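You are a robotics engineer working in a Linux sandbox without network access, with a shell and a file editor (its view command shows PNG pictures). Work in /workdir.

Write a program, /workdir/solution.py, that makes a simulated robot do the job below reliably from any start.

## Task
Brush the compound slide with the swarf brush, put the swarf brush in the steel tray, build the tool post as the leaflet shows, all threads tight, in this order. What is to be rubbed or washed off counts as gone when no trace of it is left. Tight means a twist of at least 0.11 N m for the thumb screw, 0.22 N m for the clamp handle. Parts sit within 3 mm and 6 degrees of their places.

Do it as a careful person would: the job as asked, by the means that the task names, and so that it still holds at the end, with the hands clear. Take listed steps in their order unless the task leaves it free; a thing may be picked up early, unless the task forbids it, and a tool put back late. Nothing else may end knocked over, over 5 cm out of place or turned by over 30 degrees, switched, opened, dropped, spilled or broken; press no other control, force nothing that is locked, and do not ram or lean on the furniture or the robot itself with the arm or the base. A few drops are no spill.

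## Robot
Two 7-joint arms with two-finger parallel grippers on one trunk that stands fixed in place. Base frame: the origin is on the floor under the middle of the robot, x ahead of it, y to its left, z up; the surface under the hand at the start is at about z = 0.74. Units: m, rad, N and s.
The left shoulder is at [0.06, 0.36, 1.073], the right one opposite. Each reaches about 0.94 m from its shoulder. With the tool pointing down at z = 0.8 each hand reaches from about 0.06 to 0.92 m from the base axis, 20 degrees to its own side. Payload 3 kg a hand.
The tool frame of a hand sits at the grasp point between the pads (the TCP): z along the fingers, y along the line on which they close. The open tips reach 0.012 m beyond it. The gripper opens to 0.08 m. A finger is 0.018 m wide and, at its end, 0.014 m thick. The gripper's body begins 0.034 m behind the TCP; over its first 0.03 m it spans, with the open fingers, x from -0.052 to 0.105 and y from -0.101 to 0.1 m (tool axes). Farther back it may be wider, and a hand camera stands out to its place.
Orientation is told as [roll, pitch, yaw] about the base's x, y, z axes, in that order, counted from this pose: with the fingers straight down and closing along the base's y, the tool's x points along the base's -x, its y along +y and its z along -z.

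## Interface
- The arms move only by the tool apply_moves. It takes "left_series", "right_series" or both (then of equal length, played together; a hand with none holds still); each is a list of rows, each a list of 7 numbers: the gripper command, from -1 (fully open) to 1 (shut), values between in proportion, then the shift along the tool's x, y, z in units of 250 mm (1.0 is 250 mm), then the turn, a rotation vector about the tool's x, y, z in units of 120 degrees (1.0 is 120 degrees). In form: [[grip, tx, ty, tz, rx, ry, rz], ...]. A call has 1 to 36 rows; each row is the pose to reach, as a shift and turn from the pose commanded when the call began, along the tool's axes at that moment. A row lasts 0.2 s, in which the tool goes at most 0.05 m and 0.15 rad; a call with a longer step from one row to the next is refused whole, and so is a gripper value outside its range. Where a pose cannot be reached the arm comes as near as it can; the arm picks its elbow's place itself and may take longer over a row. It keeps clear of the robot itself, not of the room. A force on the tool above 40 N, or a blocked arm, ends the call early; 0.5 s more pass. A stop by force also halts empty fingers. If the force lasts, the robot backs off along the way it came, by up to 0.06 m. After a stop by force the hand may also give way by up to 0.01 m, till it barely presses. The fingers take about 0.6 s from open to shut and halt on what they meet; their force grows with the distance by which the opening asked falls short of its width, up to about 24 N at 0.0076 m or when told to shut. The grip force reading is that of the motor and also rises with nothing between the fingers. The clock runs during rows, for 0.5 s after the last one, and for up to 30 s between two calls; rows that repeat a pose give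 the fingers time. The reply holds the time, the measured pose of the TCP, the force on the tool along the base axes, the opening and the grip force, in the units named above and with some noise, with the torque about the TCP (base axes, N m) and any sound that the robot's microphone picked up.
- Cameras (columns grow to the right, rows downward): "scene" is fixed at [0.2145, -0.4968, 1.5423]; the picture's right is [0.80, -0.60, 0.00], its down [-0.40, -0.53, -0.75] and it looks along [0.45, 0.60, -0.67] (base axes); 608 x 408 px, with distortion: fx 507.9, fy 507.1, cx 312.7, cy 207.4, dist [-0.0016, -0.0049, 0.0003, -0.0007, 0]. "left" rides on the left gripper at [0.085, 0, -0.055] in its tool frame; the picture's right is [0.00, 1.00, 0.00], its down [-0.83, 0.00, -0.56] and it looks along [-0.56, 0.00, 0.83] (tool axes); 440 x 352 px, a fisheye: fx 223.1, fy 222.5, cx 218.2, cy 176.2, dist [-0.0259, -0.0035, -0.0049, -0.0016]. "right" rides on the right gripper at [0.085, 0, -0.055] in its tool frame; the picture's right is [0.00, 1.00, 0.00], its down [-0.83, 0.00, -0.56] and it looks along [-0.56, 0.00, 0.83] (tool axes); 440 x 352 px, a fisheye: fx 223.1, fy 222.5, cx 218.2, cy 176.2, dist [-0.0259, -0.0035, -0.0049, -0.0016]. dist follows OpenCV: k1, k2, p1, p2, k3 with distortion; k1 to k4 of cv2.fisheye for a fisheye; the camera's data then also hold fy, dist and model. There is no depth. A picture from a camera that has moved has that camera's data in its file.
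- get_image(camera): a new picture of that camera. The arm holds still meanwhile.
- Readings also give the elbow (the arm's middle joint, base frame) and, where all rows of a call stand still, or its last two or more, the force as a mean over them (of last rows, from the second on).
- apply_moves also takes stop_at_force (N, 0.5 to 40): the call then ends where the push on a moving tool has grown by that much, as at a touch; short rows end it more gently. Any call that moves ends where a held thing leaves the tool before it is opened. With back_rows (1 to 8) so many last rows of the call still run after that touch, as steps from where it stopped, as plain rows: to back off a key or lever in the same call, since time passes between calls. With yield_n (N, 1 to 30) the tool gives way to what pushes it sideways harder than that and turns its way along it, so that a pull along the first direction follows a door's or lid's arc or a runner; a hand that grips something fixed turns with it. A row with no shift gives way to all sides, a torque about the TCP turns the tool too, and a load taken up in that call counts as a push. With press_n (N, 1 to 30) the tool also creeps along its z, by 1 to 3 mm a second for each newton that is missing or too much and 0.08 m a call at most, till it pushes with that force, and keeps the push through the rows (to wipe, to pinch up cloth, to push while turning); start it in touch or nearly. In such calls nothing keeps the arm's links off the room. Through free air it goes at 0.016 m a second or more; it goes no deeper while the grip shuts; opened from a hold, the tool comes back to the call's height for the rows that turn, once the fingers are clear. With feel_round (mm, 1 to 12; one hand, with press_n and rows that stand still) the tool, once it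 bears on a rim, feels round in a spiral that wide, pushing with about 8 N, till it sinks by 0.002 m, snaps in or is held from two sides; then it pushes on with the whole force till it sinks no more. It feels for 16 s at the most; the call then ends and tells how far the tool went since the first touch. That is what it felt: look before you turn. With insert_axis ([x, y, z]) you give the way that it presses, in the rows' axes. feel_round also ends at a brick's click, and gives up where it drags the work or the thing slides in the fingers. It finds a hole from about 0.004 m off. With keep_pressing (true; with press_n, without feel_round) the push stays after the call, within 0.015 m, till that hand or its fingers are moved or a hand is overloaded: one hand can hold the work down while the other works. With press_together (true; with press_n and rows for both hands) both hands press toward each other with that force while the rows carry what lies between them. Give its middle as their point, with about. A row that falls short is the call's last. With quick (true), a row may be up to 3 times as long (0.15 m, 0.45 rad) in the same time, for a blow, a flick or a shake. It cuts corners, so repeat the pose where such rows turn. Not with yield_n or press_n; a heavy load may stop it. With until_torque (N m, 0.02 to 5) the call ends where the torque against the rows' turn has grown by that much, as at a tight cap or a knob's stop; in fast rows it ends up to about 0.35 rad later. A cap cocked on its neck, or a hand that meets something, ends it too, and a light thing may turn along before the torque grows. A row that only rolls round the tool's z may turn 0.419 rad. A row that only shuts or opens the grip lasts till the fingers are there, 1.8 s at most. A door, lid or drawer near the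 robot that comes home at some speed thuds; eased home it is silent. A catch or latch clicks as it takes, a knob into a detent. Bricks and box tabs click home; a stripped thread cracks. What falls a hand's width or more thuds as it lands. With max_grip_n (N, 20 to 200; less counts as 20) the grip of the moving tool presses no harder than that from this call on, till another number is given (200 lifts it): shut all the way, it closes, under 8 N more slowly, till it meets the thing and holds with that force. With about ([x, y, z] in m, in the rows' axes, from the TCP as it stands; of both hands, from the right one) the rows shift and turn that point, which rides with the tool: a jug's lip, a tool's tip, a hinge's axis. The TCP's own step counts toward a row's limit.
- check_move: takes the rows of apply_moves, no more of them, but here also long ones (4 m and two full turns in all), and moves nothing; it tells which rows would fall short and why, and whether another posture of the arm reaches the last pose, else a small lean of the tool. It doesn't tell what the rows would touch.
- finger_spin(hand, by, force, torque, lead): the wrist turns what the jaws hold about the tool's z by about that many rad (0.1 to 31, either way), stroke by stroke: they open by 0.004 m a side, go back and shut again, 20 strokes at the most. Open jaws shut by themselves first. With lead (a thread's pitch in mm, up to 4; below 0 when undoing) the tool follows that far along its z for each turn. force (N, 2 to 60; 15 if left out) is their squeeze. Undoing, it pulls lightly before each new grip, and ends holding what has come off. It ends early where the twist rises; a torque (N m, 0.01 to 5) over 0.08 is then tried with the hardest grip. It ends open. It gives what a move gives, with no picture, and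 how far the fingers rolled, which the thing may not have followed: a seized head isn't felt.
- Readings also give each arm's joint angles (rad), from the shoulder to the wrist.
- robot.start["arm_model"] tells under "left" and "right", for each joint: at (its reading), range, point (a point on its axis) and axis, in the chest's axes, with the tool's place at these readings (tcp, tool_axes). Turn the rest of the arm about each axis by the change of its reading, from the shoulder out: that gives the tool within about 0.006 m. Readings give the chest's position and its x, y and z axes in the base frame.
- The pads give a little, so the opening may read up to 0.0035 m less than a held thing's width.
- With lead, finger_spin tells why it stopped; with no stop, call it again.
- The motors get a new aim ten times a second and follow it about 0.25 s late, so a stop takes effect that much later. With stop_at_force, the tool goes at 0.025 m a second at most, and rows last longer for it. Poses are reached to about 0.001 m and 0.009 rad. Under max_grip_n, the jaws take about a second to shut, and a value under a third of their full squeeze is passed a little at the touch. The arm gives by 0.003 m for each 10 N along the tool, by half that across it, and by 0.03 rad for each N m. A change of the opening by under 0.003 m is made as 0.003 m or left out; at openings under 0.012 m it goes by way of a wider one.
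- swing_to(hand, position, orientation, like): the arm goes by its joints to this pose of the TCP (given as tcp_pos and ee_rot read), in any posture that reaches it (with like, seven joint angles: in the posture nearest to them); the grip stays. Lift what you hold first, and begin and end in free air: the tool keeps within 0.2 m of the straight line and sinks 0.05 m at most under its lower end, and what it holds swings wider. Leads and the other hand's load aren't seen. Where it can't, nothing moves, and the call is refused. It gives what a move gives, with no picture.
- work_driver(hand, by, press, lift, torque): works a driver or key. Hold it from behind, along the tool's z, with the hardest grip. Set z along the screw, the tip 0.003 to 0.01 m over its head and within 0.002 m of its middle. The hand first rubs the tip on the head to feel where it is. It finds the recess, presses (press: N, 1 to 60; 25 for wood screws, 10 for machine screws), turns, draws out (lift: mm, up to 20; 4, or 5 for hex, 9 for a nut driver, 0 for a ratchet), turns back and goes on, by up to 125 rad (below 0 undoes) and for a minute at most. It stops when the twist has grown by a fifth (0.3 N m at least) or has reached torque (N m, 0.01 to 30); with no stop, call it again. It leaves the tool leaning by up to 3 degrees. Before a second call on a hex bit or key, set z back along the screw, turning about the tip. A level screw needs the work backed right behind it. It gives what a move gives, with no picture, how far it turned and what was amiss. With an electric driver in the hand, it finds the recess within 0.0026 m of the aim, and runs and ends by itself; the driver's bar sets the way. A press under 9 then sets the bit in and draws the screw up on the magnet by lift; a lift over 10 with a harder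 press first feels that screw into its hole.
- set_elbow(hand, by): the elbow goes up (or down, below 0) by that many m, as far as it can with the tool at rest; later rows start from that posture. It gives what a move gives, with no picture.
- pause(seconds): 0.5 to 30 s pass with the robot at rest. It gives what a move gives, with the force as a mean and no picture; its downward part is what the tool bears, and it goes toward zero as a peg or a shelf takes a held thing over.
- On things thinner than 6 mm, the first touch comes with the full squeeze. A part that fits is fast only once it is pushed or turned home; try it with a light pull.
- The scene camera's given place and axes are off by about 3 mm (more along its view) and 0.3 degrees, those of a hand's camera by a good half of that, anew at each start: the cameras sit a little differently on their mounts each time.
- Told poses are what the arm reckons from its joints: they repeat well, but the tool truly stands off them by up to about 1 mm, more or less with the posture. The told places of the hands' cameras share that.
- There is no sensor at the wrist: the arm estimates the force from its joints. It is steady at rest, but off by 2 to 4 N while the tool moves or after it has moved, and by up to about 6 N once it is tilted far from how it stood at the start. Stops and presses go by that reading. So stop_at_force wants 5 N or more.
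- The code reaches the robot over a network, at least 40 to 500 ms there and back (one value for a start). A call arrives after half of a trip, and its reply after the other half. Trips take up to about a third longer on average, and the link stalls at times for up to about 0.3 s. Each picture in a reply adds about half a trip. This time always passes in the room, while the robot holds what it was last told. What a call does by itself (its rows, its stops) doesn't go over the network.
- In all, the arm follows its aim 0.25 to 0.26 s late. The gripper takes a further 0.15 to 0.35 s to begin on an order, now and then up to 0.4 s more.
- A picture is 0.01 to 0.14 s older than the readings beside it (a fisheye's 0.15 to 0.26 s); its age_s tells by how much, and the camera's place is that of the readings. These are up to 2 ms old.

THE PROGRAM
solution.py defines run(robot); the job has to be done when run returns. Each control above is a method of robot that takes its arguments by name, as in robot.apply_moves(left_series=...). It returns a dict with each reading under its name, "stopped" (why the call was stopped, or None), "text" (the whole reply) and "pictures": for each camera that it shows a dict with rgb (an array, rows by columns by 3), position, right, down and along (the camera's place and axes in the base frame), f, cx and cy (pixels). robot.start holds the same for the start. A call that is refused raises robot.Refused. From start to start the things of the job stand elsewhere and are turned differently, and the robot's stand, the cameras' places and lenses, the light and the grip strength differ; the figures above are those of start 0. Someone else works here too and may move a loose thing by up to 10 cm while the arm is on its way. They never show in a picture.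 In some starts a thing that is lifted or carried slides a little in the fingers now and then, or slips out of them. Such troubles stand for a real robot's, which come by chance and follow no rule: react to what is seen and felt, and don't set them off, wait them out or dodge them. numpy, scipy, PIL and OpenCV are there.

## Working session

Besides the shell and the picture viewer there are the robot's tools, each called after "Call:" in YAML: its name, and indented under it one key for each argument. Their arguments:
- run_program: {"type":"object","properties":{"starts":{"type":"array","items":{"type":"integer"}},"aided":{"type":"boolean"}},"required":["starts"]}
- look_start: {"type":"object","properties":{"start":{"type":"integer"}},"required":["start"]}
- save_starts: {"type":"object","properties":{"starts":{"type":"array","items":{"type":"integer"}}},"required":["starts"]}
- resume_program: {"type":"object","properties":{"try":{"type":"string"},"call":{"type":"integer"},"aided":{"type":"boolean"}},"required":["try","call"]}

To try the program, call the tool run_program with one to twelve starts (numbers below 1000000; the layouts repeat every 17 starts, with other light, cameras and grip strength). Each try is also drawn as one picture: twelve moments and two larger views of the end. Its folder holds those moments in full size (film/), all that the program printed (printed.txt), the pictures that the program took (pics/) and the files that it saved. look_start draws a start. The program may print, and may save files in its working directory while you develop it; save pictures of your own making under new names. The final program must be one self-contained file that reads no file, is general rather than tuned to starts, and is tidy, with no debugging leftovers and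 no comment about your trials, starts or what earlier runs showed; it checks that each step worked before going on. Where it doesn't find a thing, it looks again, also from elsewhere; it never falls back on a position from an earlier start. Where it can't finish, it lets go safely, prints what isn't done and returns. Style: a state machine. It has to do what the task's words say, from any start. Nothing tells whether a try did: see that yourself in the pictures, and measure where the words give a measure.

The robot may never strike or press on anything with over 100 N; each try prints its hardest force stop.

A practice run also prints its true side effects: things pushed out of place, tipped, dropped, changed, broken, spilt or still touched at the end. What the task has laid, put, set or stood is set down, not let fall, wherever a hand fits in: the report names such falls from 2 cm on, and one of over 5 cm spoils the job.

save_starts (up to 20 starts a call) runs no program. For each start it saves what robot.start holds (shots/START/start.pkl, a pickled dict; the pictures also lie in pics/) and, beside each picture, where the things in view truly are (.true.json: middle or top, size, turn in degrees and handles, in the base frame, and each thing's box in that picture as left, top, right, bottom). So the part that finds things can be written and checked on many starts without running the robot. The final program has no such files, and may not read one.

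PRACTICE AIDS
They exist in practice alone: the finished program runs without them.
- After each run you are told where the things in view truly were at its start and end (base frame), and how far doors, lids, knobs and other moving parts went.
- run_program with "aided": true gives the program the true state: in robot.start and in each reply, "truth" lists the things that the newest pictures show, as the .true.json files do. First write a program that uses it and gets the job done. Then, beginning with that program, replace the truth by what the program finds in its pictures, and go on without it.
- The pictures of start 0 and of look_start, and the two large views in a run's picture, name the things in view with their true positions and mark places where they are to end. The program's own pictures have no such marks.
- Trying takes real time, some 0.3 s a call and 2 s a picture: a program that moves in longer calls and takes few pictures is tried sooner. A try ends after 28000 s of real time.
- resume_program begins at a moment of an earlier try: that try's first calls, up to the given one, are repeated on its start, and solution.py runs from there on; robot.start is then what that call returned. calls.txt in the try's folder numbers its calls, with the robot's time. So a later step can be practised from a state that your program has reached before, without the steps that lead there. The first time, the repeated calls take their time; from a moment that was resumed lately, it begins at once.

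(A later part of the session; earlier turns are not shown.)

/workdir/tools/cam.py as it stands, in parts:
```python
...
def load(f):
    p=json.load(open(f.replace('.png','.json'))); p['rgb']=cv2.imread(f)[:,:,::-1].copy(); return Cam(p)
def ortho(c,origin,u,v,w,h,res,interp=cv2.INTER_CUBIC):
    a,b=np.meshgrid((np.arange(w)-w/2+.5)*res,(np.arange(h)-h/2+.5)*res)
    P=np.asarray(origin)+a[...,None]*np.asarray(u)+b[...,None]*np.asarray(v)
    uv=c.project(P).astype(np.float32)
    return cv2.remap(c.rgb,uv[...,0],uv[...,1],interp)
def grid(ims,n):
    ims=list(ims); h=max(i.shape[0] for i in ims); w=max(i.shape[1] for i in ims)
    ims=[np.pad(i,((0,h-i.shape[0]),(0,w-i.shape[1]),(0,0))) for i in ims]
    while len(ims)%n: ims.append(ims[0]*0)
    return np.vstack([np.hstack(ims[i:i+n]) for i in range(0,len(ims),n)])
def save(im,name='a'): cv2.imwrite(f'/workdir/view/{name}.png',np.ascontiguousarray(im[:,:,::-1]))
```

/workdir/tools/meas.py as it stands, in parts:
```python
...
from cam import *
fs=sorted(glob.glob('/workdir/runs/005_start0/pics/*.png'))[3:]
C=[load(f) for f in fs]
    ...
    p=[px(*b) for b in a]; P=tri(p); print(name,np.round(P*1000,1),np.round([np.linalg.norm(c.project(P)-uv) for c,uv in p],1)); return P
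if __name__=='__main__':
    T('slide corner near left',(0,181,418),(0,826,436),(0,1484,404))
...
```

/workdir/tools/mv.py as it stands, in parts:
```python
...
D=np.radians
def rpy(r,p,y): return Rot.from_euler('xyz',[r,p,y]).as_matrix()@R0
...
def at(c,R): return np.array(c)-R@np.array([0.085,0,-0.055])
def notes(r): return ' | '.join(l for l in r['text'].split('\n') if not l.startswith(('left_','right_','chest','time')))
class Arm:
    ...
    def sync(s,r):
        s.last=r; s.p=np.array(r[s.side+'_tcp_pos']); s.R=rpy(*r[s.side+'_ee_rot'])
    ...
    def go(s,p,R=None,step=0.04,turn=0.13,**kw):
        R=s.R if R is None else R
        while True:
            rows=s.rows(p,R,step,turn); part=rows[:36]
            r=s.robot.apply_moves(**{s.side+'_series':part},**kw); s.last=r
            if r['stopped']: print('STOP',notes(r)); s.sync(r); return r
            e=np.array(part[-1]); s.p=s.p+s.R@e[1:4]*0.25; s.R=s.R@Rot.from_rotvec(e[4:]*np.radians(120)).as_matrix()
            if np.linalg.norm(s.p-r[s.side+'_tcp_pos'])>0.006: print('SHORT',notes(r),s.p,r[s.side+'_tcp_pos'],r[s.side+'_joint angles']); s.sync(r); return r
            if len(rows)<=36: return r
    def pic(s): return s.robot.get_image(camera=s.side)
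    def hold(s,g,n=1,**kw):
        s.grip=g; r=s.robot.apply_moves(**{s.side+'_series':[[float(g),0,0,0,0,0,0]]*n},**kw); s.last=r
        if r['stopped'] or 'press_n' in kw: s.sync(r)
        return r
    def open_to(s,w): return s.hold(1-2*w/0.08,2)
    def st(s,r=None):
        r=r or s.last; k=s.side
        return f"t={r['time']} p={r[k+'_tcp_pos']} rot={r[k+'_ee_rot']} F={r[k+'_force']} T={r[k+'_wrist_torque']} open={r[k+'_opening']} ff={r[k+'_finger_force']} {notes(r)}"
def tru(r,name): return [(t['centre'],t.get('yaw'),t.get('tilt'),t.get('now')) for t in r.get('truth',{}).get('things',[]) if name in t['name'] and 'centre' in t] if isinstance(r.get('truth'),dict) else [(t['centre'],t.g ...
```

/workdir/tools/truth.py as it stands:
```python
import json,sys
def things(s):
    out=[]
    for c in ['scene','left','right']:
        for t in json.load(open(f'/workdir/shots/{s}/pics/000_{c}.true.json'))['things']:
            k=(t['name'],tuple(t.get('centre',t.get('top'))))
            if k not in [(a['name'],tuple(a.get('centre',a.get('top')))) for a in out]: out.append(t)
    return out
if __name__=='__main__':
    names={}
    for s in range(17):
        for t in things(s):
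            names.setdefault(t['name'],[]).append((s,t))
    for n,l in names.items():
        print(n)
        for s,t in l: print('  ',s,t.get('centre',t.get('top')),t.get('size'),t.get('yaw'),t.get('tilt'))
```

```bash
cd /workdir; cat >> tools/mv.py <<'E'
def T(p,R=np.eye(3)):
    M=np.eye(4); M[:3,:3]=R; M[:3,3]=p; return M
def rot(ax,a): return Rot.from_euler(ax,a,degrees=True).as_matrix()
inv=np.linalg.inv
def goT(A,M,**k): return A.go(M[:3,3],M[:3,:3],**k)
_f=open('log.txt','w')
def log(*a): print(*a,file=_f,flush=True)
E
sed -i "s/print('STOP',notes(r))/log('STOP',notes(r))/; s/print('SHORT'/log('SHORT'/; s/if not l.startswith(('left_','right_','chest','time'))/if not l.startswith(('left_','right_','chest','time')) and 'joints allow' not in l/" tools/mv.py
cat > solution.py <<'E'
import sys,os,time
sys.path.insert(0,'/workdir/tools')
from mv import *
def run(robot):
    L=Arm(robot,'left'); A=Arm(robot,'right')
    # side views of the left hand
    L.go([0.6,0.0,1.0],rpy(0,0,D(90)))
    R=rpy(0,D(-50),0)
    A.go([0.45,-0.3,1.05]); 
    R=rpy(0,D(-45),D(90)); A.go(at([0.6,-0.25,1.07],R),R); A.pic(); log(L.st())
    L.go([0.6,0.0,1.0],rpy(0,0,0)); A.pic(); log(L.st())
    A.go([0.5,-0.4,1.1],rpy(0,0,0))
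    B=T([0.66,0.17,0.768],rot('z',-90))   # brush tip frame, x toward the bristles
    G=T([-0.115,0,0.006],rpy(0,D(-22),0))
    goT(L,T([0,0,0.08])@B@G); L.open_to(0.05); goT(L,B@G,step=0.01,stop_at_force=8); L.hold(1); log(L.st()); L.pic()
    goT(L,T([0,0,0.12])@B@G,step=0.02); log(L.st(),tru(L.pic(),'brush'))
    def tip(x,y,z): return T([x,y,z],rot('y',42))@G
    for y,z in ((0.045,0.777),(0.08,0.772),(0.105,0.767)):
        goT(L,tip(0.80,y,0.81)); goT(L,tip(0.80,y,z),step=0.01); log(L.st(),tru(L.pic(),'brush'))
        goT(L,tip(0.735,y,z),step=0.008); log(L.st(),tru(L.last,'brush'))
        goT(L,tip(0.70,y,0.83)); L.pic()
E
```

```text
(no output)
```

Call:
run_program:
  starts: [0]
  aided: true

```text
start 0: the program ran to its end; ended at 55 s after 32 calls; force stops 0; side effects: post brush is still touched; picture: runs/007_start0/film.png
truly, at the start (base frame, m): swarf brush middle [0.66, 0.3, 0.768], turned -90.0 degrees; compound slide middle [0.77, 0.074, 0.803], turned -90.0 degrees; post tray top [0.745, 0.437, 0.759], turned -90.0 degrees; index pin middle [0.626, -0.073, 0.765], turned -56.0 degrees; centre sleeve middle [0.771, -0.24, 0.776], turned 130.0 degrees; tool turret middle [0.853, 0.29, 0.776], turned -174.0 degrees; blue turning tool middle [0.783, 0.347, 0.768], turned -90.0 degrees; red turning tool middle [0.782, -0.085, 0.768], turned 90.0 degrees; thrust washer middle [0.66, -0.143, 0.764], turned -90.0 degrees; spacing collar middle [0.66, -0.232, 0.762], turned -120.0 degrees; thumb screw middle [0.871, -0.027, 0.762], turned -71.0 degrees; thumb screw middle [0.599, -0.172, 0.756], turned 123.0 degrees; thumb screw middle [0.628, 0.019, 0.762], turned 149.0 degrees; thumb screw middle [0.749, 0.269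, 0.762], turned 117.0 degrees; clamp handle middle [0.8, -0.16, 0.781], turned 0.0 degrees; green brush bristles middle [0.66, 0.199, 0.769], turned to 0.6 degrees (shut 0.0, open 50.0)
truly, at the end (base frame, m): swarf brush middle [0.603, 0.105, 0.917], turned 0.0 degrees; compound slide middle [0.77, 0.074, 0.803], turned -90.0 degrees; post tray top [0.745, 0.437, 0.759], turned -90.0 degrees; index pin middle [0.626, -0.073, 0.765], turned -56.0 degrees; centre sleeve middle [0.771, -0.24, 0.776], turned 130.0 degrees; tool turret middle [0.853, 0.29, 0.776], turned -174.0 degrees; blue turning tool middle [0.783, 0.347, 0.768], turned -90.0 degrees; red turning tool middle [0.782, -0.085, 0.768], turned 90.0 degrees; thrust washer middle [0.66, -0.143, 0.764], turned -90.0 degrees; spacing collar middle [0.66, -0.232, 0.762], turned -120.0 degrees; thumb screw middle [0.871, -0.027, 0.762], turned -71.0 degrees; thumb screw middle [0.599, -0.172, 0.756], turned 125.0 degrees; thumb screw middle [0.628, 0.019, 0.762], turned 149.0 degrees; thumb screw middle [0.749, 0.269, 0.762], turned 117.0 degrees; clamp handle middle [0.8, -0.16, 0.78], turned 0.0 degrees; green brush bristles middle [0.682, 0.105, 0.853], turned to 0.4 degrees (shut 0.0, open 50.0)
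truly, parts that move: green brush bristles turns from 0 (shut) to 50 (open) degrees: 0.6 at the start, -18.1 to 0.6 on the way, 0.4 at the end
```

```bash
cd /workdir; cat > tools/show.py <<'E'
import sys; sys.path.insert(0,'/workdir/tools')
from cam import *
import os
def lastrun(): return sorted(glob.glob('/workdir/runs/*'),key=lambda s:int(os.path.basename(s).split('_')[0]))[-1]
if __name__=='__main__':
    d=sys.argv[1] if sys.argv[1]!='-' else lastrun(); sc=float(sys.argv[2]); n=int(sys.argv[3])
    fs=[f for f in sorted(glob.glob(d+'/pics/*.png'),key=lambda s:int(os.path.basename(s).split('_')[0])) if '/000_' not in f]
    if len(sys.argv)>4: fs=eval('fs['+sys.argv[4]+']') if ':' in sys.argv[4] else [fs[int(i)] for i in sys.argv[4].split(',')]
    ims=[]
    for f in fs:
        im=cv2.imread(f)[:,:,::-1]
        if 'scene' not in f: im=im[::-1,::-1][30:330,30:410]
        im=cv2.resize(im,None,fx=sc,fy=sc,interpolation=cv2.INTER_CUBIC); cv2.putText(im,os.path.basename(f)[:-4],(3,14),0,0.5,(0,255,0),1); ims.append(im)
    save(grid(ims,n))
E
cat runs/007*/log.txt; python3 tools/show.py - 1.0 4
```

```text
SHORT left hand out of reach, approached as far as the arm can: row 12 (row 12: the arm would meet the other arm; short by 0.003 m and 0.017 rad) [0.6 0.  1. ] [0.5988, 0.0247, 1.0137] [0.374, 0.318, 0.201, 1.799, -0.07, 1.031, 2.042]
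t=3.0 p=[0.5988, 0.0247, 1.0137] rot=[0.004, 0.002, 1.442] F=[-0.1, 0.6, -0.8] T=[-0.12, -0.01, 0.06] open=0.08 ff=0.2 left hand out of reach, approached as far as the arm can: row 12 (row 12: the arm would meet the other arm; short by 0.003 m and 0.017 rad)
t=12.3 p=[0.5994, -0.0005, 0.9996] rot=[-0.001, -0.005, -0.007] F=[0.1, 0.7, -0.6] T=[-0.19, 0.17, 0.14] open=0.08 ff=0.1 
t=27.1 p=[0.6619, 0.2846, 0.774] rot=[0.0, -0.386, -1.58] F=[-0.1, 0.3, 0.5] T=[-0.07, -0.04, -0.03] open=0.0232 ff=23.9 
t=29.4 p=[0.6611, 0.2852, 0.8943] rot=[0.003, -0.384, -1.58] F=[-0.2, -0.9, -2.7] T=[0.15, 0.04, 0.03] open=0.0232 ff=24.0  [([0.661, 0.3, 0.888], -90.0, 0, None), ([0.66, 0.199, 0.888], None, None, 0.6)]
t=35.1 p=[0.7193, 0.0439, 0.8591] rot=[0.005, 0.34, -0.007] F=[-0.2, 0.9, 0.8] T=[-0.03, -0.1, 0.09] open=0.0232 ff=23.6  [([0.704, 0.044, 0.865], 0.0, 41, None), ([0.782, 0.044, 0.8], None, None, -7.1)]
t=38.2 p=[0.6535, 0.0447, 0.8584] rot=[0.006, 0.344, -0.007] F=[0.7, 0.2, -1.7] T=[0.01, 0.1, -0.05] open=0.0232 ff=24.0  [([0.638, 0.045, 0.864], 0.0, 41, None), ([0.714, 0.045, 0.797], None, None, 0.5)]
t=42.7 p=[0.7192, 0.079, 0.8546] rot=[-0.002, 0.342, -0.005] F=[-0.1, 0.0, 1.3] T=[-0.1, -0.13, -0.03] open=0.0232 ff=24.2  [([0.704, 0.079, 0.86], 0.0, 41, None), ([0.783, 0.079, 0.798], None, None, -13.6)]
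t=45.6 p=[0.6537, 0.08, 0.8541] rot=[-0.002, 0.342, -0.005] F=[0.3, 0.6, 0.8] T=[-0.05, 0.04, -0.05] open=0.0232 ff=24.2  [([0.639, 0.08, 0.86], 0.0, 41, None), ([0.718, 0.08, 0.798], None, None, -13.8)]
t=50.3 p=[0.7193, 0.1044, 0.8497] rot=[0.0, 0.34, -0.003] F=[0.6, 0.9, 1.4] T=[-0.13, -0.16, 0.08] open=0.0232 ff=23.9  [([0.704, 0.105, 0.855], 0.0, 40, None), ([0.785, 0.104, 0.796], None, None, -18.1)]
t=53.2 p=[0.6542, 0.1048, 0.8491] rot=[-0.002, 0.347, -0.005] F=[1.1, 0.0, 0.1] T=[0.15, -0.06, 0.14] open=0.0232 ff=24.1  [([0.638, 0.105, 0.854], 0.0, 38, None), ([0.721, 0.105, 0.797], None, None, -15.6)]
```

View /workdir/view/a.png

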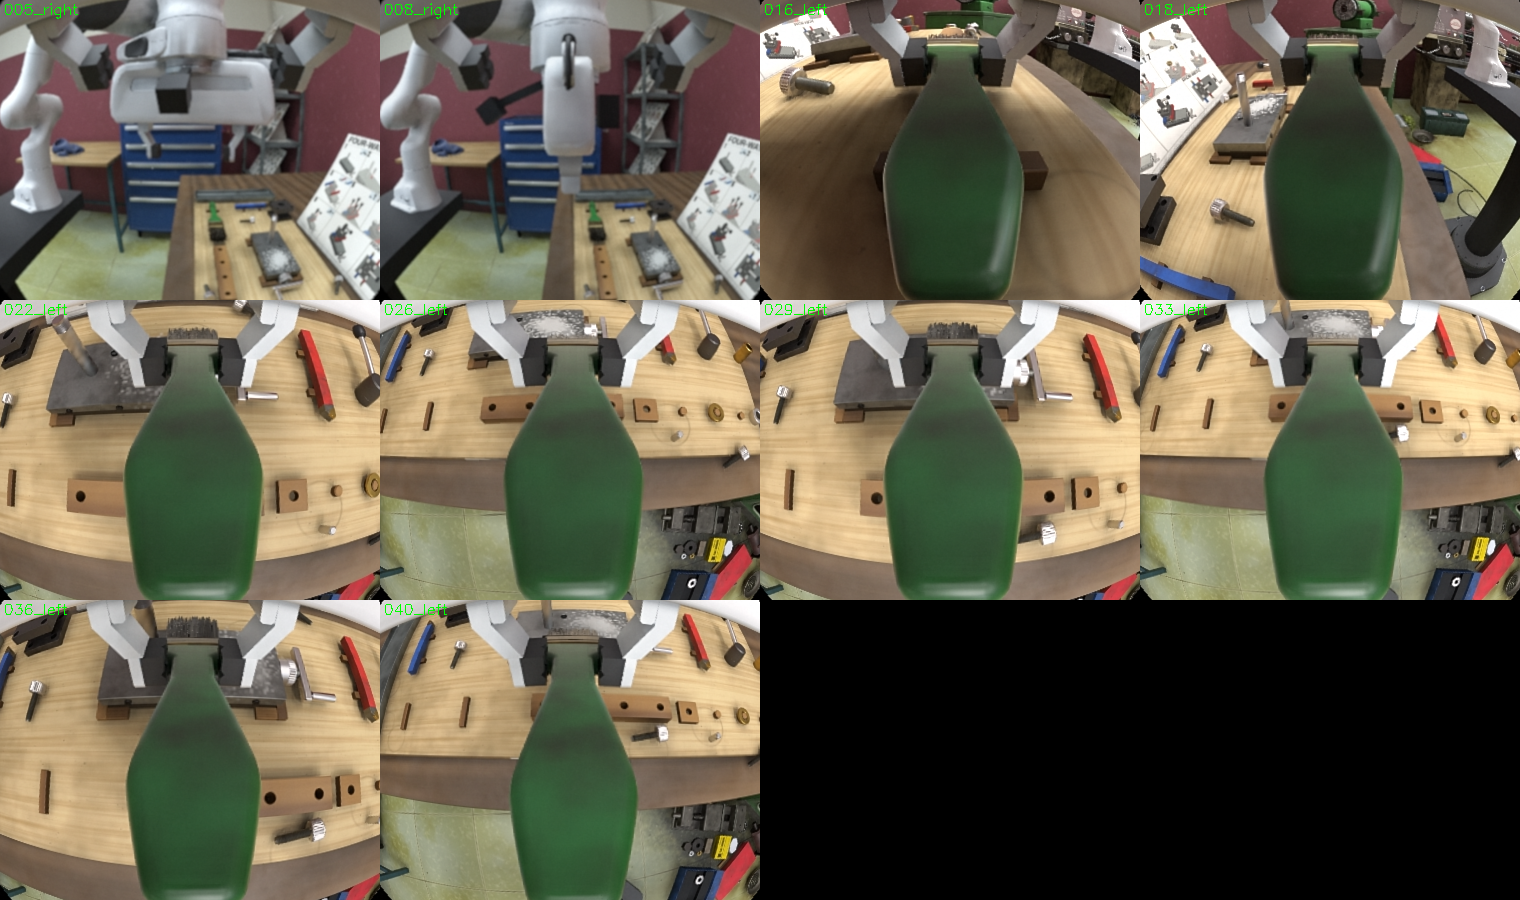

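```bash
cd /workdir; cat >> tools/mv.py <<'E'
def path(A,Ms,**k):
    rows=[]
    for M in Ms:
        d=A.R.T@(M[:3,3]-A.p); w=Rot.from_matrix(A.R.T@M[:3,:3]).as_rotvec()
        rows.append([float(v) for v in [A.grip,*(d/0.25),*(w/D(120))]])
    r=A.robot.apply_moves(**{A.side+'_series':rows},**k); A.last=r
    if r['stopped'] or 'press_n' in k: A.sync(r)
    else: A.p=Ms[-1][:3,3].copy(); A.R=Ms[-1][:3,:3].copy()
    return r
E
cat > solution.py <<'E'
import sys,os,time
sys.path.insert(0,'/workdir/tools')
from mv import *
def run(robot):
    L=Arm(robot,'left'); A=Arm(robot,'right')
    A.go([0.5,-0.4,1.1],rpy(0,0,0))
    B=T([0.66,0.17,0.768],rot('z',-90))   # brush tip frame, x toward the bristles
    G=T([-0.10,0,0.008],rpy(0,D(-15),0))
    goT(L,T([0,0,0.08])@B@G); L.open_to(0.06); goT(L,B@G,step=0.01,stop_at_force=8); L.hold(1); log(L.st())
    goT(L,T([0,0,0.12])@B@G,step=0.02); log(L.st())
    def tip(x,y,z): return T([x,y,z],rot('y',42))@G
    goT(L,tip(0.76,0.15,0.89)); L.pic()
    for k in range(6):
        goT(L,tip(0.76,0.07,0.89))
        y=0.07; z=0.772
        goT(L,tip(0.798,y,0.80)); 
        if k<3: path(L,[tip(x,y,zz) for _ in range(2) for x,zz in [(0.798,0.785),(0.798,z),(0.798,z),(0.785,z),(0.77,z),(0.755,z),(0.74,z),(0.73,z),(0.73,0.79),(0.765,0.80),(0.798,0.80)]])
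        else: path(L,[tip(0.798,y,0.785)]+[tip(x,y,z) for _ in range(2) for x in (0.798,0.798,0.785,0.77,0.755,0.74,0.735,0.735,0.75,0.765,0.78)])
        log(L.st(),tru(L.last,'brush'))
        goT(L,tip(0.76,0.07,0.89)); goT(L,tip(0.76,0.15,0.89)); L.pic()
E
cat > tools/sw.py <<'E'
import sys; sys.path.insert(0,'/workdir/tools')
from show import *
d=lastrun(); fs=[f for f in sorted(glob.glob(d+'/pics/*.png')) if '/000_' not in f]
save(grid([ortho(load(f),[0.77,0.09,0.779],[0,-1,0],[-1,0,0],380,220,0.0004) for f in fs],4))
E
```

```text
(no output)
```

Call:
run_program:
  starts: [0]
  aided: true

```text
start 0: the program crashed; ended at 22 s after 11 calls; force stops 0; side effects: post brush is still touched; picture: runs/008_start0/film.png
truly, at the start (base frame, m): swarf brush middle [0.66, 0.3, 0.768], turned -90.0 degrees; compound slide middle [0.77, 0.074, 0.803], turned -90.0 degrees; post tray top [0.745, 0.437, 0.759], turned -90.0 degrees; index pin middle [0.626, -0.073, 0.765], turned -56.0 degrees; centre sleeve middle [0.771, -0.24, 0.776], turned 130.0 degrees; tool turret middle [0.853, 0.29, 0.776], turned -174.0 degrees; blue turning tool middle [0.783, 0.347, 0.768], turned -90.0 degrees; red turning tool middle [0.782, -0.085, 0.768], turned 90.0 degrees; thrust washer middle [0.66, -0.143, 0.764], turned -90.0 degrees; spacing collar middle [0.66, -0.232, 0.762], turned -120.0 degrees; thumb screw middle [0.871, -0.027, 0.762], turned -71.0 degrees; thumb screw middle [0.599, -0.172, 0.756], turned 123.0 degrees; thumb screw middle [0.628, 0.019, 0.762], turned 149.0 degrees; thumb screw middle [0.749, 0.269, 0.762], turned 117.0 degrees; clamp handle middle [0.8, -0.16, 0.781], turned 0.0 degrees; green brush bristles middle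 [0.66, 0.199, 0.769], turned to 0.6 degrees (shut 0.0, open 50.0)
truly, at the end (base frame, m): swarf brush middle [0.68, 0.07, 0.936], turned 0.0 degrees; compound slide middle [0.77, 0.074, 0.803], turned -90.0 degrees; post tray top [0.745, 0.437, 0.759], turned -90.0 degrees; index pin middle [0.626, -0.073, 0.765], turned -56.0 degrees; centre sleeve middle [0.771, -0.24, 0.776], turned 130.0 degrees; tool turret middle [0.853, 0.29, 0.776], turned -174.0 degrees; blue turning tool middle [0.783, 0.347, 0.768], turned -90.0 degrees; red turning tool middle [0.782, -0.085, 0.768], turned 90.0 degrees; thrust washer middle [0.66, -0.143, 0.764], turned -90.0 degrees; spacing collar middle [0.66, -0.232, 0.762], turned -120.0 degrees; thumb screw middle [0.871, -0.027, 0.762], turned -71.0 degrees; thumb screw middle [0.599, -0.172, 0.756], turned 123.0 degrees; thumb screw middle [0.628, 0.019, 0.762], turned 149.0 degrees; thumb screw middle [0.749, 0.269, 0.762], turned 117.0 degrees; clamp handle middle [0.8, -0.16, 0.781], turned 0.0 degrees; green brush bristles middle [0.755, 0.071, 0.868], turned to 0.5 degrees (shut 0.0, open 50.0)
truly, parts that move: green brush bristles turns from 0 (shut) to 50 (open) degrees: 0.6 at the start, 0.5 to 0.6 on the way, 0.5 at the end
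Traceback (most recent call last):
  File "solution.py", line 17, in run
    if k<3: path(L,[tip(x,y,zz) for _ in range(2) for x,zz in [(0.798,0.785),(0.798,z),(0.798,z),(0.785,z),(0.77,z),(0.755,z),(0.74,z),(0.73,z),(0.73,0.79),(0.765,0.80),(0.798,0.80)]])
            ~~~~^^^^^^^^^^^^^^^^^^^^^^^^^^^^^^^^^^^^^^^^^^^^^^^^^^^^^^^^^^^^^^^^^^^^^^^^^^^^^^^^^^^^^^^^^^^^^^^^^^^^^^^^^^^^^^^^^^^^^^^^^^^^^^^^^^^^^^^^^^^^^^^^^^^^^^^^^^^^^^^^^^^^^^^^
  File "/workdir/tools/mv.py", line 52, in path
    r=A.robot.apply_moves(**{A.side+'_series':rows},**k); A.last=r
Refused: row 1 steps farther than a row can; nothing moved
```

```bash
cd /workdir; cat runs/008*/log.txt; python3 tools/sw.py
```

```text
t=13.1 p=[0.6588, 0.2701, 0.7754] rot=[-0.004, -0.259, -1.569] F=[0.5, 1.0, -1.7] T=[-0.26, -0.09, 0.12] open=0.0373 ff=24.0 
t=15.0 p=[0.6593, 0.2695, 0.8953] rot=[-0.004, -0.259, -1.569] F=[-1.4, -0.3, -1.1] T=[0.07, -0.25, 0.24] open=0.0373 ff=23.7 
SHORT left hand out of reach, approached as far as the arm can: row 2 (row 2: the arm is stretched; short by 0.021 m and 0.0 rad) [0.72903856 0.07       0.87285822] [0.7069, 0.0704, 0.921] [0.377, 1.229, -0.04, 0.45, 0.211, 1.906, 0.38]
```

View /workdir/view/a.png

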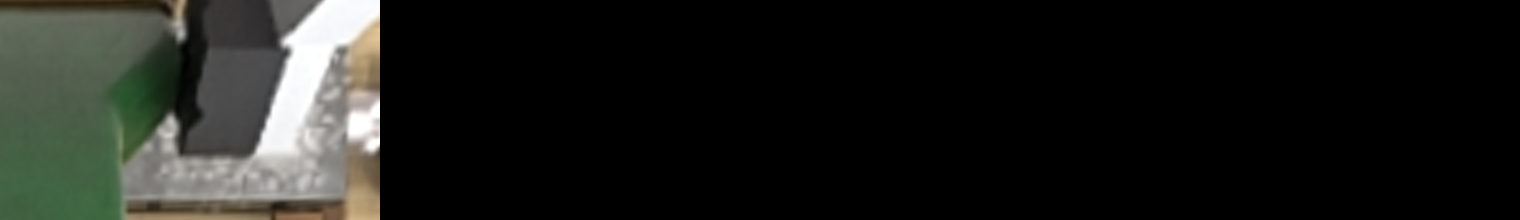

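```bash
cd /workdir; cat > solution.py <<'E'
import sys,os,time
sys.path.insert(0,'/workdir/tools')
from mv import *
def run(robot):
    L=Arm(robot,'left'); A=Arm(robot,'right')
    A.go([0.5,-0.4,1.1],rpy(0,0,0))
    B=T([0.66,0.17,0.768],rot('z',-90))   # brush tip frame, x toward the bristles
    G=T([-0.10,0,0.008],rpy(0,D(-18),0))
    goT(L,T([0,0,0.08])@B@G); L.open_to(0.06); goT(L,B@G,step=0.01,stop_at_force=8); L.hold(1); log(L.st())
    goT(L,T([0,0,0.12])@B@G,step=0.02); log(L.st())
    def tip(x,y,z): return T([x,y,z],rot('z',-15)@rot('y',32))@G
    def look():
        goT(L,tip(0.70,0.07,0.87)); goT(L,tip(0.65,0.3,0.88)); A.go([0.72,0.05,0.9],rpy(0,D(-15),D(25))); A.pic(); A.go([0.6,-0.25,0.95]); goT(L,tip(0.70,0.07,0.87))
    look()
    for k in range(7):
        y=0.07; z=0.773
        goT(L,tip(0.798,y,0.81)); 
        if k<3: path(L,[tip(x,y,zz) for _ in range(2) for x,zz in [(0.798,0.785),(0.798,z),(0.798,z),(0.785,z),(0.77,z),(0.755,z),(0.74,z),(0.73,z),(0.73,0.79),(0.765,0.80),(0.798,0.80)]])
        else: path(L,[tip(0.798,y,0.785)]+[tip(x,y,z) for _ in range(2) for x in (0.798,0.798,0.785,0.77,0.755,0.74,0.735,0.735,0.75,0.765,0.78)])
        log(L.st(),tru(L.last,'brush')); look()
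E
```

```text
(no output)
```

Call:
run_program:
  starts: [0]
  aided: true

```text
start 0: the program ran to its end; ended at 166 s after 68 calls; force stops 0; side effects: post brush is still touched; picture: runs/009_start0/film.png
truly, at the start (base frame, m): swarf brush middle [0.66, 0.3, 0.768], turned -90.0 degrees; compound slide middle [0.77, 0.074, 0.803], turned -90.0 degrees; post tray top [0.745, 0.437, 0.759], turned -90.0 degrees; index pin middle [0.626, -0.073, 0.765], turned -56.0 degrees; centre sleeve middle [0.771, -0.24, 0.776], turned 130.0 degrees; tool turret middle [0.853, 0.29, 0.776], turned -174.0 degrees; blue turning tool middle [0.783, 0.347, 0.768], turned -90.0 degrees; red turning tool middle [0.782, -0.085, 0.768], turned 90.0 degrees; thrust washer middle [0.66, -0.143, 0.764], turned -90.0 degrees; spacing collar middle [0.66, -0.232, 0.762], turned -120.0 degrees; thumb screw middle [0.871, -0.027, 0.762], turned -71.0 degrees; thumb screw middle [0.599, -0.172, 0.756], turned 123.0 degrees; thumb screw middle [0.628, 0.019, 0.762], turned 149.0 degrees; thumb screw middle [0.749, 0.269, 0.762], turned 117.0 degrees; clamp handle middle [0.8, -0.16, 0.781], turned 0.0 degrees; green brush bristles middle [0.66, 0.199, 0.769], turned to 0.6 degrees (shut 0.0, open 50.0)
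truly, at the end (base frame, m): swarf brush middle [0.593, 0.098, 0.939], turned -15.0 degrees; compound slide middle [0.77, 0.074, 0.803], turned -90.0 degrees; post tray top [0.745, 0.437, 0.759], turned -90.0 degrees; index pin middle [0.626, -0.073, 0.765], turned -56.0 degrees; centre sleeve middle [0.771, -0.24, 0.776], turned 130.0 degrees; tool turret middle [0.853, 0.29, 0.776], turned -174.0 degrees; blue turning tool middle [0.783, 0.347, 0.768], turned -90.0 degrees; red turning tool middle [0.782, -0.085, 0.768], turned 90.0 degrees; thrust washer middle [0.66, -0.143, 0.764], turned -90.0 degrees; spacing collar middle [0.66, -0.232, 0.762], turned -120.0 degrees; thumb screw middle [0.871, -0.027, 0.762], turned -71.0 degrees; thumb screw middle [0.598, -0.173, 0.756], turned 131.0 degrees; thumb screw middle [0.628, 0.019, 0.762], turned 149.0 degrees; thumb screw middle [0.749, 0.269, 0.762], turned 117.0 degrees; clamp handle middle [0.8, -0.16, 0.78], turned 0.0 degrees; green brush bristles middle [0.677, 0.075, 0.887], turned to 0.5 degrees (shut 0.0, open 50.0)
truly, parts that move: green brush bristles turns from 0 (shut) to 50 (open) degrees: 0.6 at the start, -11.8 to 0.6 on the way, 0.5 at the end
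```

```bash
cd /workdir; cat runs/009*/log.txt; python3 tools/sw.py
```

```text
t=13.1 p=[0.659, 0.2699, 0.775] rot=[0.002, -0.314, -1.569] F=[0.7, 1.0, -2.0] T=[-0.21, -0.04, 0.06] open=0.0375 ff=24.3 
t=15.0 p=[0.6596, 0.2706, 0.8957] rot=[0.002, -0.314, -1.569] F=[-1.5, -0.4, -1.0] T=[0.09, -0.26, 0.25] open=0.0375 ff=23.9 
t=35.2 p=[0.7195, 0.0913, 0.8588] rot=[0.0, 0.251, -0.262] F=[0.0, 0.8, -0.4] T=[0.02, -0.03, 0.08] open=0.0375 ff=24.0  [([0.691, 0.099, 0.869], -15.0, 32, None), ([0.774, 0.077, 0.816], None, None, 0.5)]
t=53.4 p=[0.7199, 0.0908, 0.8591] rot=[-0.005, 0.251, -0.264] F=[-0.6, -0.1, -1.6] T=[0.2, -0.06, -0.02] open=0.0375 ff=24.1  [([0.691, 0.099, 0.869], -15.0, 31, None), ([0.775, 0.076, 0.816], None, None, 0.5)]
t=71.0 p=[0.7203, 0.0911, 0.8593] rot=[0.002, 0.248, -0.26] F=[-0.3, 1.1, -1.1] T=[-0.15, 0.01, -0.01] open=0.0375 ff=24.1  [([0.692, 0.099, 0.869], -15.0, 31, None), ([0.775, 0.077, 0.816], None, None, 0.5)]
t=92.0 p=[0.7019, 0.0908, 0.8331] rot=[0.002, 0.245, -0.26] F=[-1.1, 1.0, 0.9] T=[-0.18, -0.03, 0.05] open=0.0375 ff=23.4  [([0.673, 0.099, 0.843], -15.0, 31, None), ([0.759, 0.076, 0.795], None, None, -11.5)]
t=112.7 p=[0.7016, 0.0907, 0.8323] rot=[0.001, 0.244, -0.26] F=[-0.9, 0.6, 0.5] T=[0.04, 0.01, 0.13] open=0.0375 ff=24.1  [([0.673, 0.098, 0.842], -15.0, 30, None), ([0.759, 0.075, 0.795], None, None, -11.8)]
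t=131.9 p=[0.7015, 0.0906, 0.8322] rot=[0.002, 0.244, -0.26] F=[-0.6, 0.5, 1.3] T=[-0.09, -0.07, 0.19] open=0.0375 ff=24.3  [([0.673, 0.098, 0.842], -15.0, 30, None), ([0.759, 0.075, 0.795], None, None, -11.8)]
t=154.3 p=[0.7021, 0.0912, 0.8322] rot=[0.002, 0.244, -0.26] F=[-1.1, 0.4, -0.1] T=[-0.08, -0.07, 0.19] open=0.0375 ff=24.6  [([0.673, 0.099, 0.842], -15.0, 30, None), ([0.76, 0.076, 0.795], None, None, -11.3)]
```

View /workdir/view/a.png

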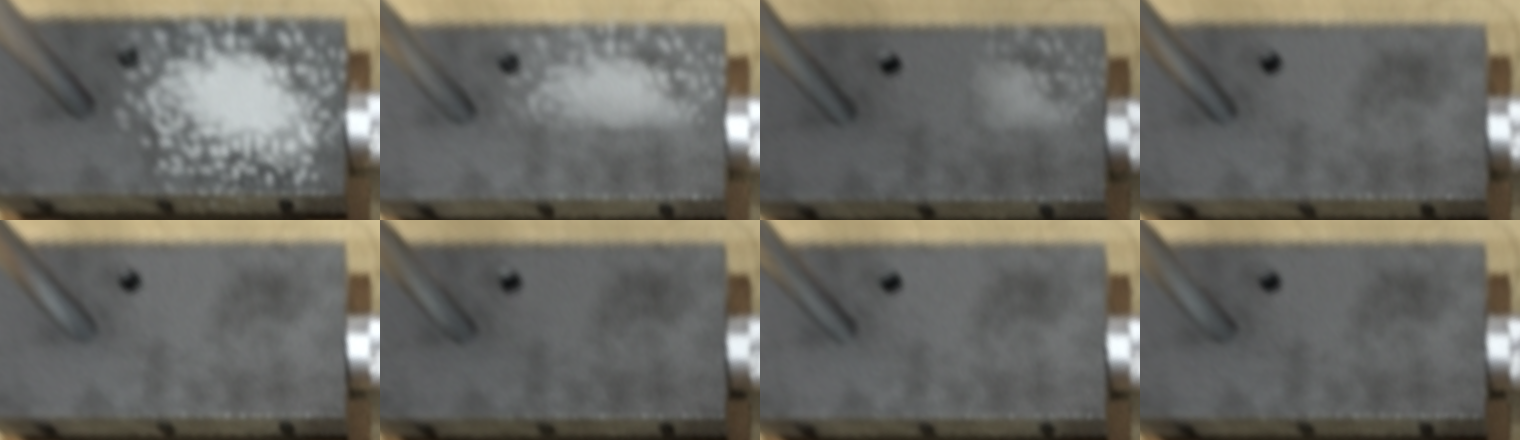

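```bash
cd /workdir; cat > solution.py <<'E'
import sys,os,time
sys.path.insert(0,'/workdir/tools')
from mv import *
def run(robot):
    L=Arm(robot,'left'); A=Arm(robot,'right')
    A.go([0.5,-0.4,1.1],rpy(0,0,0))
    R=rpy(0,0,D(-60)); S=np.array([0.77,0.135,0.852])
    L.go([0.77,0.135,0.9],R); L.hold(1)
    L.go([0.77,0.135,0.87]); L.go([0.77,0.135,0.85],step=0.002,stop_at_force=5); log('stud top',L.p); L.go([0.77,0.135,0.88])
    L.go([0.77,0.07,0.88]); L.go([0.77,0.07,0.80]); L.go([0.77,0.07,0.78],step=0.002,stop_at_force=5); log('slide top',L.p); L.go([0.77,0.07,0.88])
    for x,y in ((0.021,0),(0.024,0),(0.027,0),(0.030,0),(0.034,0),(0.05,0),(0.024,-0.03),(0.028,-0.03),(0.032,-0.03),(-0.024,0),(-0.028,0),(-0.04,0),(-0.04,-0.017),(-0.04,-0.024),(-0.04,-0.03),(-0.028,-0.035)):
        p=S-R@np.array([x,y,0])
        L.go(p+[0,0,0.02]); L.go(p+[0,0,-0.028]); r=L.go(p+[0,0,-0.058],step=0.002,stop_at_force=5)
        log((x,y),'depth',round(0.852-r['left_tcp_pos'][2],4),r['left_force'],bool(r['stopped'])); L.go([L.p[0],L.p[1],0.875])
E
```

```text
(no output)
```

Call:
run_program:
  starts: [0]

```text
start 0: the program ran to its end; ended at 131 s after 74 calls; force stops 1, the hardest at 40 N; side effects: none; picture: runs/010_start0/film.png
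truly, at the start (base frame, m): swarf brush middle [0.66, 0.3, 0.768], turned -90.0 degrees; compound slide middle [0.77, 0.074, 0.803], turned -90.0 degrees; post tray top [0.745, 0.437, 0.759], turned -90.0 degrees; index pin middle [0.626, -0.073, 0.765], turned -56.0 degrees; centre sleeve middle [0.771, -0.24, 0.776], turned 130.0 degrees; tool turret middle [0.853, 0.29, 0.776], turned -174.0 degrees; blue turning tool middle [0.783, 0.347, 0.768], turned -90.0 degrees; red turning tool middle [0.782, -0.085, 0.768], turned 90.0 degrees; thrust washer middle [0.66, -0.143, 0.764], turned -90.0 degrees; spacing collar middle [0.66, -0.232, 0.762], turned -120.0 degrees; thumb screw middle [0.871, -0.027, 0.762], turned -71.0 degrees; thumb screw middle [0.599, -0.172, 0.756], turned 123.0 degrees; thumb screw middle [0.628, 0.019, 0.762], turned 149.0 degrees; thumb screw middle [0.749, 0.269, 0.762], turned 117.0 degrees; clamp handle middle [0.8, -0.16, 0.781], turned 0.0 degrees; green brush bristles middle [0.66, 0.199, 0.769], turned to 0.6 degrees (shut 0.0, open 50.0)
truly, at the end (base frame, m): swarf brush middle [0.66, 0.3, 0.768], turned -90.0 degrees; compound slide middle [0.77, 0.074, 0.803], turned -90.0 degrees; post tray top [0.745, 0.437, 0.759], turned -90.0 degrees; index pin middle [0.626, -0.073, 0.765], turned -56.0 degrees; centre sleeve middle [0.771, -0.24, 0.776], turned 130.0 degrees; tool turret middle [0.853, 0.29, 0.776], turned -174.0 degrees; blue turning tool middle [0.783, 0.347, 0.768], turned -90.0 degrees; red turning tool middle [0.782, -0.085, 0.768], turned 90.0 degrees; thrust washer middle [0.66, -0.143, 0.764], turned -90.0 degrees; spacing collar middle [0.66, -0.232, 0.762], turned -120.0 degrees; thumb screw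 middle [0.871, -0.027, 0.762], turned -71.0 degrees; thumb screw middle [0.599, -0.172, 0.756], turned 124.0 degrees; thumb screw middle [0.628, 0.019, 0.762], turned 149.0 degrees; thumb screw middle [0.749, 0.269, 0.762], turned 117.0 degrees; clamp handle middle [0.8, -0.16, 0.781], turned 0.0 degrees; tool post board middle [0.745, 0.115, 0.755], turned -90.0 degrees
truly, parts that move: green brush bristles turns from 0 (shut) to 50 (open) degrees: 0.6 at the start, 0.6 to 0.6 on the way, 0.6 at the end
```

```bash
cd /workdir; grep -v STOP runs/010*/log.txt; python3 - <<'E'
import sys; sys.path.insert(0,'/workdir/tools')
from cam import *
c=load(glob.glob('/workdir/runs/007*/pics/008_right.png')[0]); d=load(glob.glob('/workdir/runs/007*/pics/005_right.png')[0])
a=ortho(c,[0.5994,-0.0005,1.08],[1,0,0],[0,0,-1],600,560,0.0004)
b=ortho(d,[0.5988,0.0247,1.0137+0.08],[1,0,0],[0,0,-1],600,560,0.0004)
for im in (a,b):
    for k in range(-12,13,2): cv2.line(im,(300+k*25,0),(300+k*25,8),(255,255,0)); 
    for k in range(0,20,2): cv2.line(im,(0,480-k*25),(8,480-k*25),(255,255,0)); cv2.putText(im,str(k),(10,484-k*25),0,0.4,(255,255,0))
save(np.hstack([a,b]))
E
```

```text
stud top [0.7695 0.1352 0.8646]
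slide top [0.7697 0.0706 0.7935]
(0.021, 0) depth 0.0364 [0.2, -0.7, 0.5] True
(0.024, 0) depth 0.0409 [0.8, 0.4, -0.2] True
(0.027, 0) depth 0.0575 [0.6, 0.2, 0.1] False
(0.03, 0) depth 0.0581 [0.3, -0.3, -0.1] False
(0.034, 0) depth 0.0583 [0.4, -0.1, 0.2] False
(0.05, 0) depth 0.0576 [0.0, -0.3, 0.5] False
(0.024, -0.03) depth 0.0396 [0.6, -0.6, -0.9] True
(0.028, -0.03) depth 0.0577 [-0.9, 0.0, 0.2] False
(0.032, -0.03) depth 0.0582 [0.5, 1.4, -0.3] False
(-0.024, 0) depth 0.0453 [-1.2, 0.3, -1.2] True
(-0.028, 0) depth 0.0449 [-0.4, -0.5, 0.5] True
(-0.04, 0) depth 0.045 [0.3, 0.4, -0.5] True
(-0.04, -0.017) depth 0.0449 [-0.1, 1.2, 0.4] True
(-0.04, -0.024) depth 0.0583 [-0.5, 0.0, 0.1] False
(-0.04, -0.03) depth 0.0577 [0.0, -1.2, 0.2] False
(-0.028, -0.035) depth 0.0581 [-0.2, -0.1, 1.0] False
```

View /workdir/view/a.png

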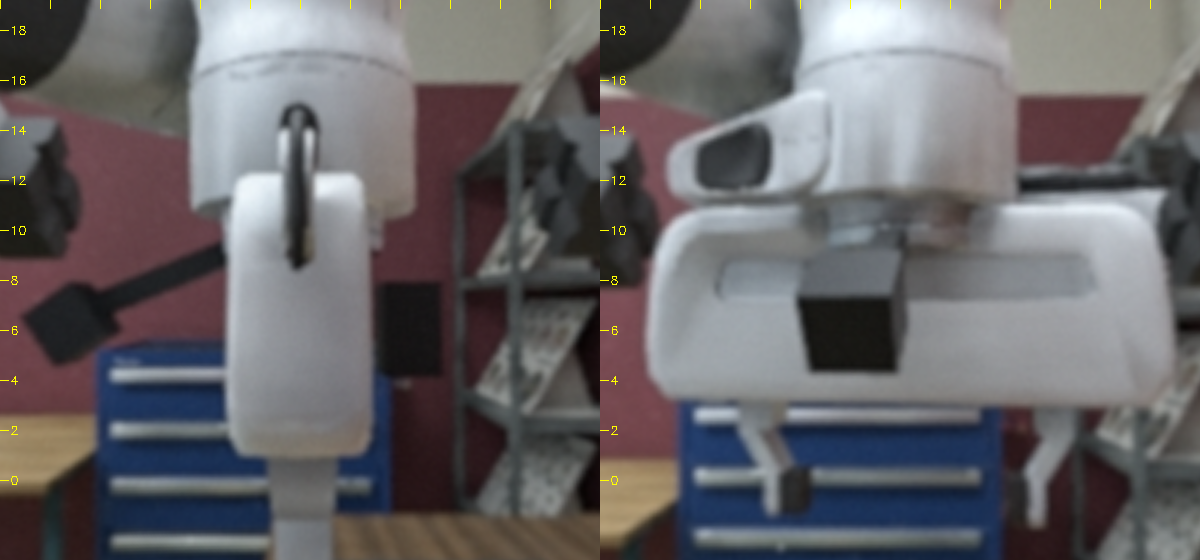

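```bash
cd /workdir
cat > solution.py <<'E'
import sys,os,time
sys.path.insert(0,'/workdir/tools')
from mv import *
def pick(A,p,R,w,name,up=0.13):
    p=np.array(p); A.go([A.p[0],A.p[1],max(A.p[2],0.9)]); A.go([p[0],p[1],0.9],R); A.go(p+[0,0,0.05],R); A.open_to(w); A.go(p,step=0.01,stop_at_force=8); A.hold(1); log('pick',name,A.st(),tru(A.last,name)); A.go(p+[0,0,up],step=0.03)
def ins(A,p,R,h,name,w,F=10,feel=4):
    p=np.array(p); A.go([p[0],p[1],max(A.p[2],p[2]+h+0.02)],R); A.go(p+[0,0,h+0.003],R,step=0.01); A.pic()
    A.go(p-[0,0,0.002],step=0.003,stop_at_force=5); log('touch',name,A.st(),tru(A.last,name))
    r=A.hold(1,3,press_n=F,feel_round=feel,insert_axis=[float(v) for v in A.R.T@[0,0,-1]]); log('feel',A.st(),tru(A.last,name))
    A.open_to(w); log('open',A.st(),tru(A.last,name)); A.go([A.p[0],A.p[1],0.9],step=0.02); A.pic()
def run(robot):
    L=Arm(robot,'left'); A=Arm(robot,'right'); V=rpy(0,0,0)
    L.go([0.55,0.35,1.0])
    pick(A,[0.771,-0.24,0.799],V,0.04,'sleeve'); ins(A,[0.66,-0.091,0.799],V,0.008,'sleeve',0.04)
    A.go([0.5,-0.4,1.0])
    R=rpy(0,0,D(-45))
    pick(L,[0.626,-0.073,0.780],R,0.03,'pin'); ins(L,[0.7892,0.1135,0.793],R,0.014,'pin',0.02)
    pick(L,[0.66,-0.091,0.799],V,0.04,'sleeve'); ins(L,[0.7715,0.135,0.825],V,0.072,'sleeve',0.04)
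    pick(L,[0.853,0.29,0.798],rpy(0,0,D(6)),0.08,'turret'); ins(L,[0.77,0.1365,0.824],V,0.072,'turret',0.08)
E
```

```text
(no output)
```

Call:
run_program:
  starts: [0]
  aided: true

```text
start 0: the program ran to its end; ended at 144 s after 62 calls; force stops 0; side effects: post screw on the floor; picture: runs/011_start0/film.png
truly, at the start (base frame, m): swarf brush middle [0.66, 0.3, 0.768], turned -90.0 degrees; compound slide middle [0.77, 0.074, 0.803], turned -90.0 degrees; post tray top [0.745, 0.437, 0.759], turned -90.0 degrees; index pin middle [0.626, -0.073, 0.765], turned -56.0 degrees; centre sleeve middle [0.771, -0.24, 0.776], turned 130.0 degrees; tool turret middle [0.853, 0.29, 0.776], turned -174.0 degrees; blue turning tool middle [0.783, 0.347, 0.768], turned -90.0 degrees; red turning tool middle [0.782, -0.085, 0.768], turned 90.0 degrees; thrust washer middle [0.66, -0.143, 0.764], turned -90.0 degrees; spacing collar middle [0.66, -0.232, 0.762], turned -120.0 degrees; thumb screw middle [0.871, -0.027, 0.762], turned -71.0 degrees; thumb screw middle [0.599, -0.172, 0.756], turned 123.0 degrees; thumb screw middle [0.628, 0.019, 0.762], turned 149.0 degrees; thumb screw middle [0.749, 0.269, 0.762], turned 117.0 degrees; clamp handle middle [0.8, -0.16, 0.781], turned 0.0 degrees; green brush bristles middle [0.66, 0.199, 0.769], turned to 0.6 degrees (shut 0.0, open 50.0)
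truly, at the end (base frame, m): swarf brush middle [0.66, 0.3, 0.768], turned -90.0 degrees; compound slide middle [0.77, 0.074, 0.803], turned -90.0 degrees; post tray top [0.745, 0.437, 0.759], turned -90.0 degrees; centre sleeve middle [0.769, 0.134, 0.802], turned 128.0 degrees; tool turret middle [0.769, 0.134, 0.802], turned -180.0 degrees; blue turning tool middle [0.783, 0.347, 0.768], turned -90.0 degrees; red turning tool middle [0.782, -0.085, 0.768], turned 90.0 degrees; thrust washer middle [0.66, -0.143, 0.764], turned -90.0 degrees; spacing collar middle [0.66, -0.232, 0.762], turned -120.0 degrees; thumb screw middle [0.871, -0.027, 0.762], turned -71.0 degrees; thumb screw middle [0.628, 0.019, 0.762], turned 149.0 degrees; thumb screw middle [0.749, 0.269, 0.762], turned 117.0 degrees; clamp handle middle [0.801, -0.16, 0.78], turned 0.0 degrees; tool post board middle [0.745, 0.115, 0.755], turned -90.0 degrees; green brush bristles middle [0.66, 0.199, 0.769], turned to 0.6 degrees (shut 0.0, open 50.0); leaflet middle [1.011, 0.062, 0.873], turned -87.0 degrees
truly, parts that move: green brush bristles turns from 0 (shut) to 50 (open) degrees: 0.6 at the start, 0.6 to 0.6 on the way, 0.6 at the end
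```

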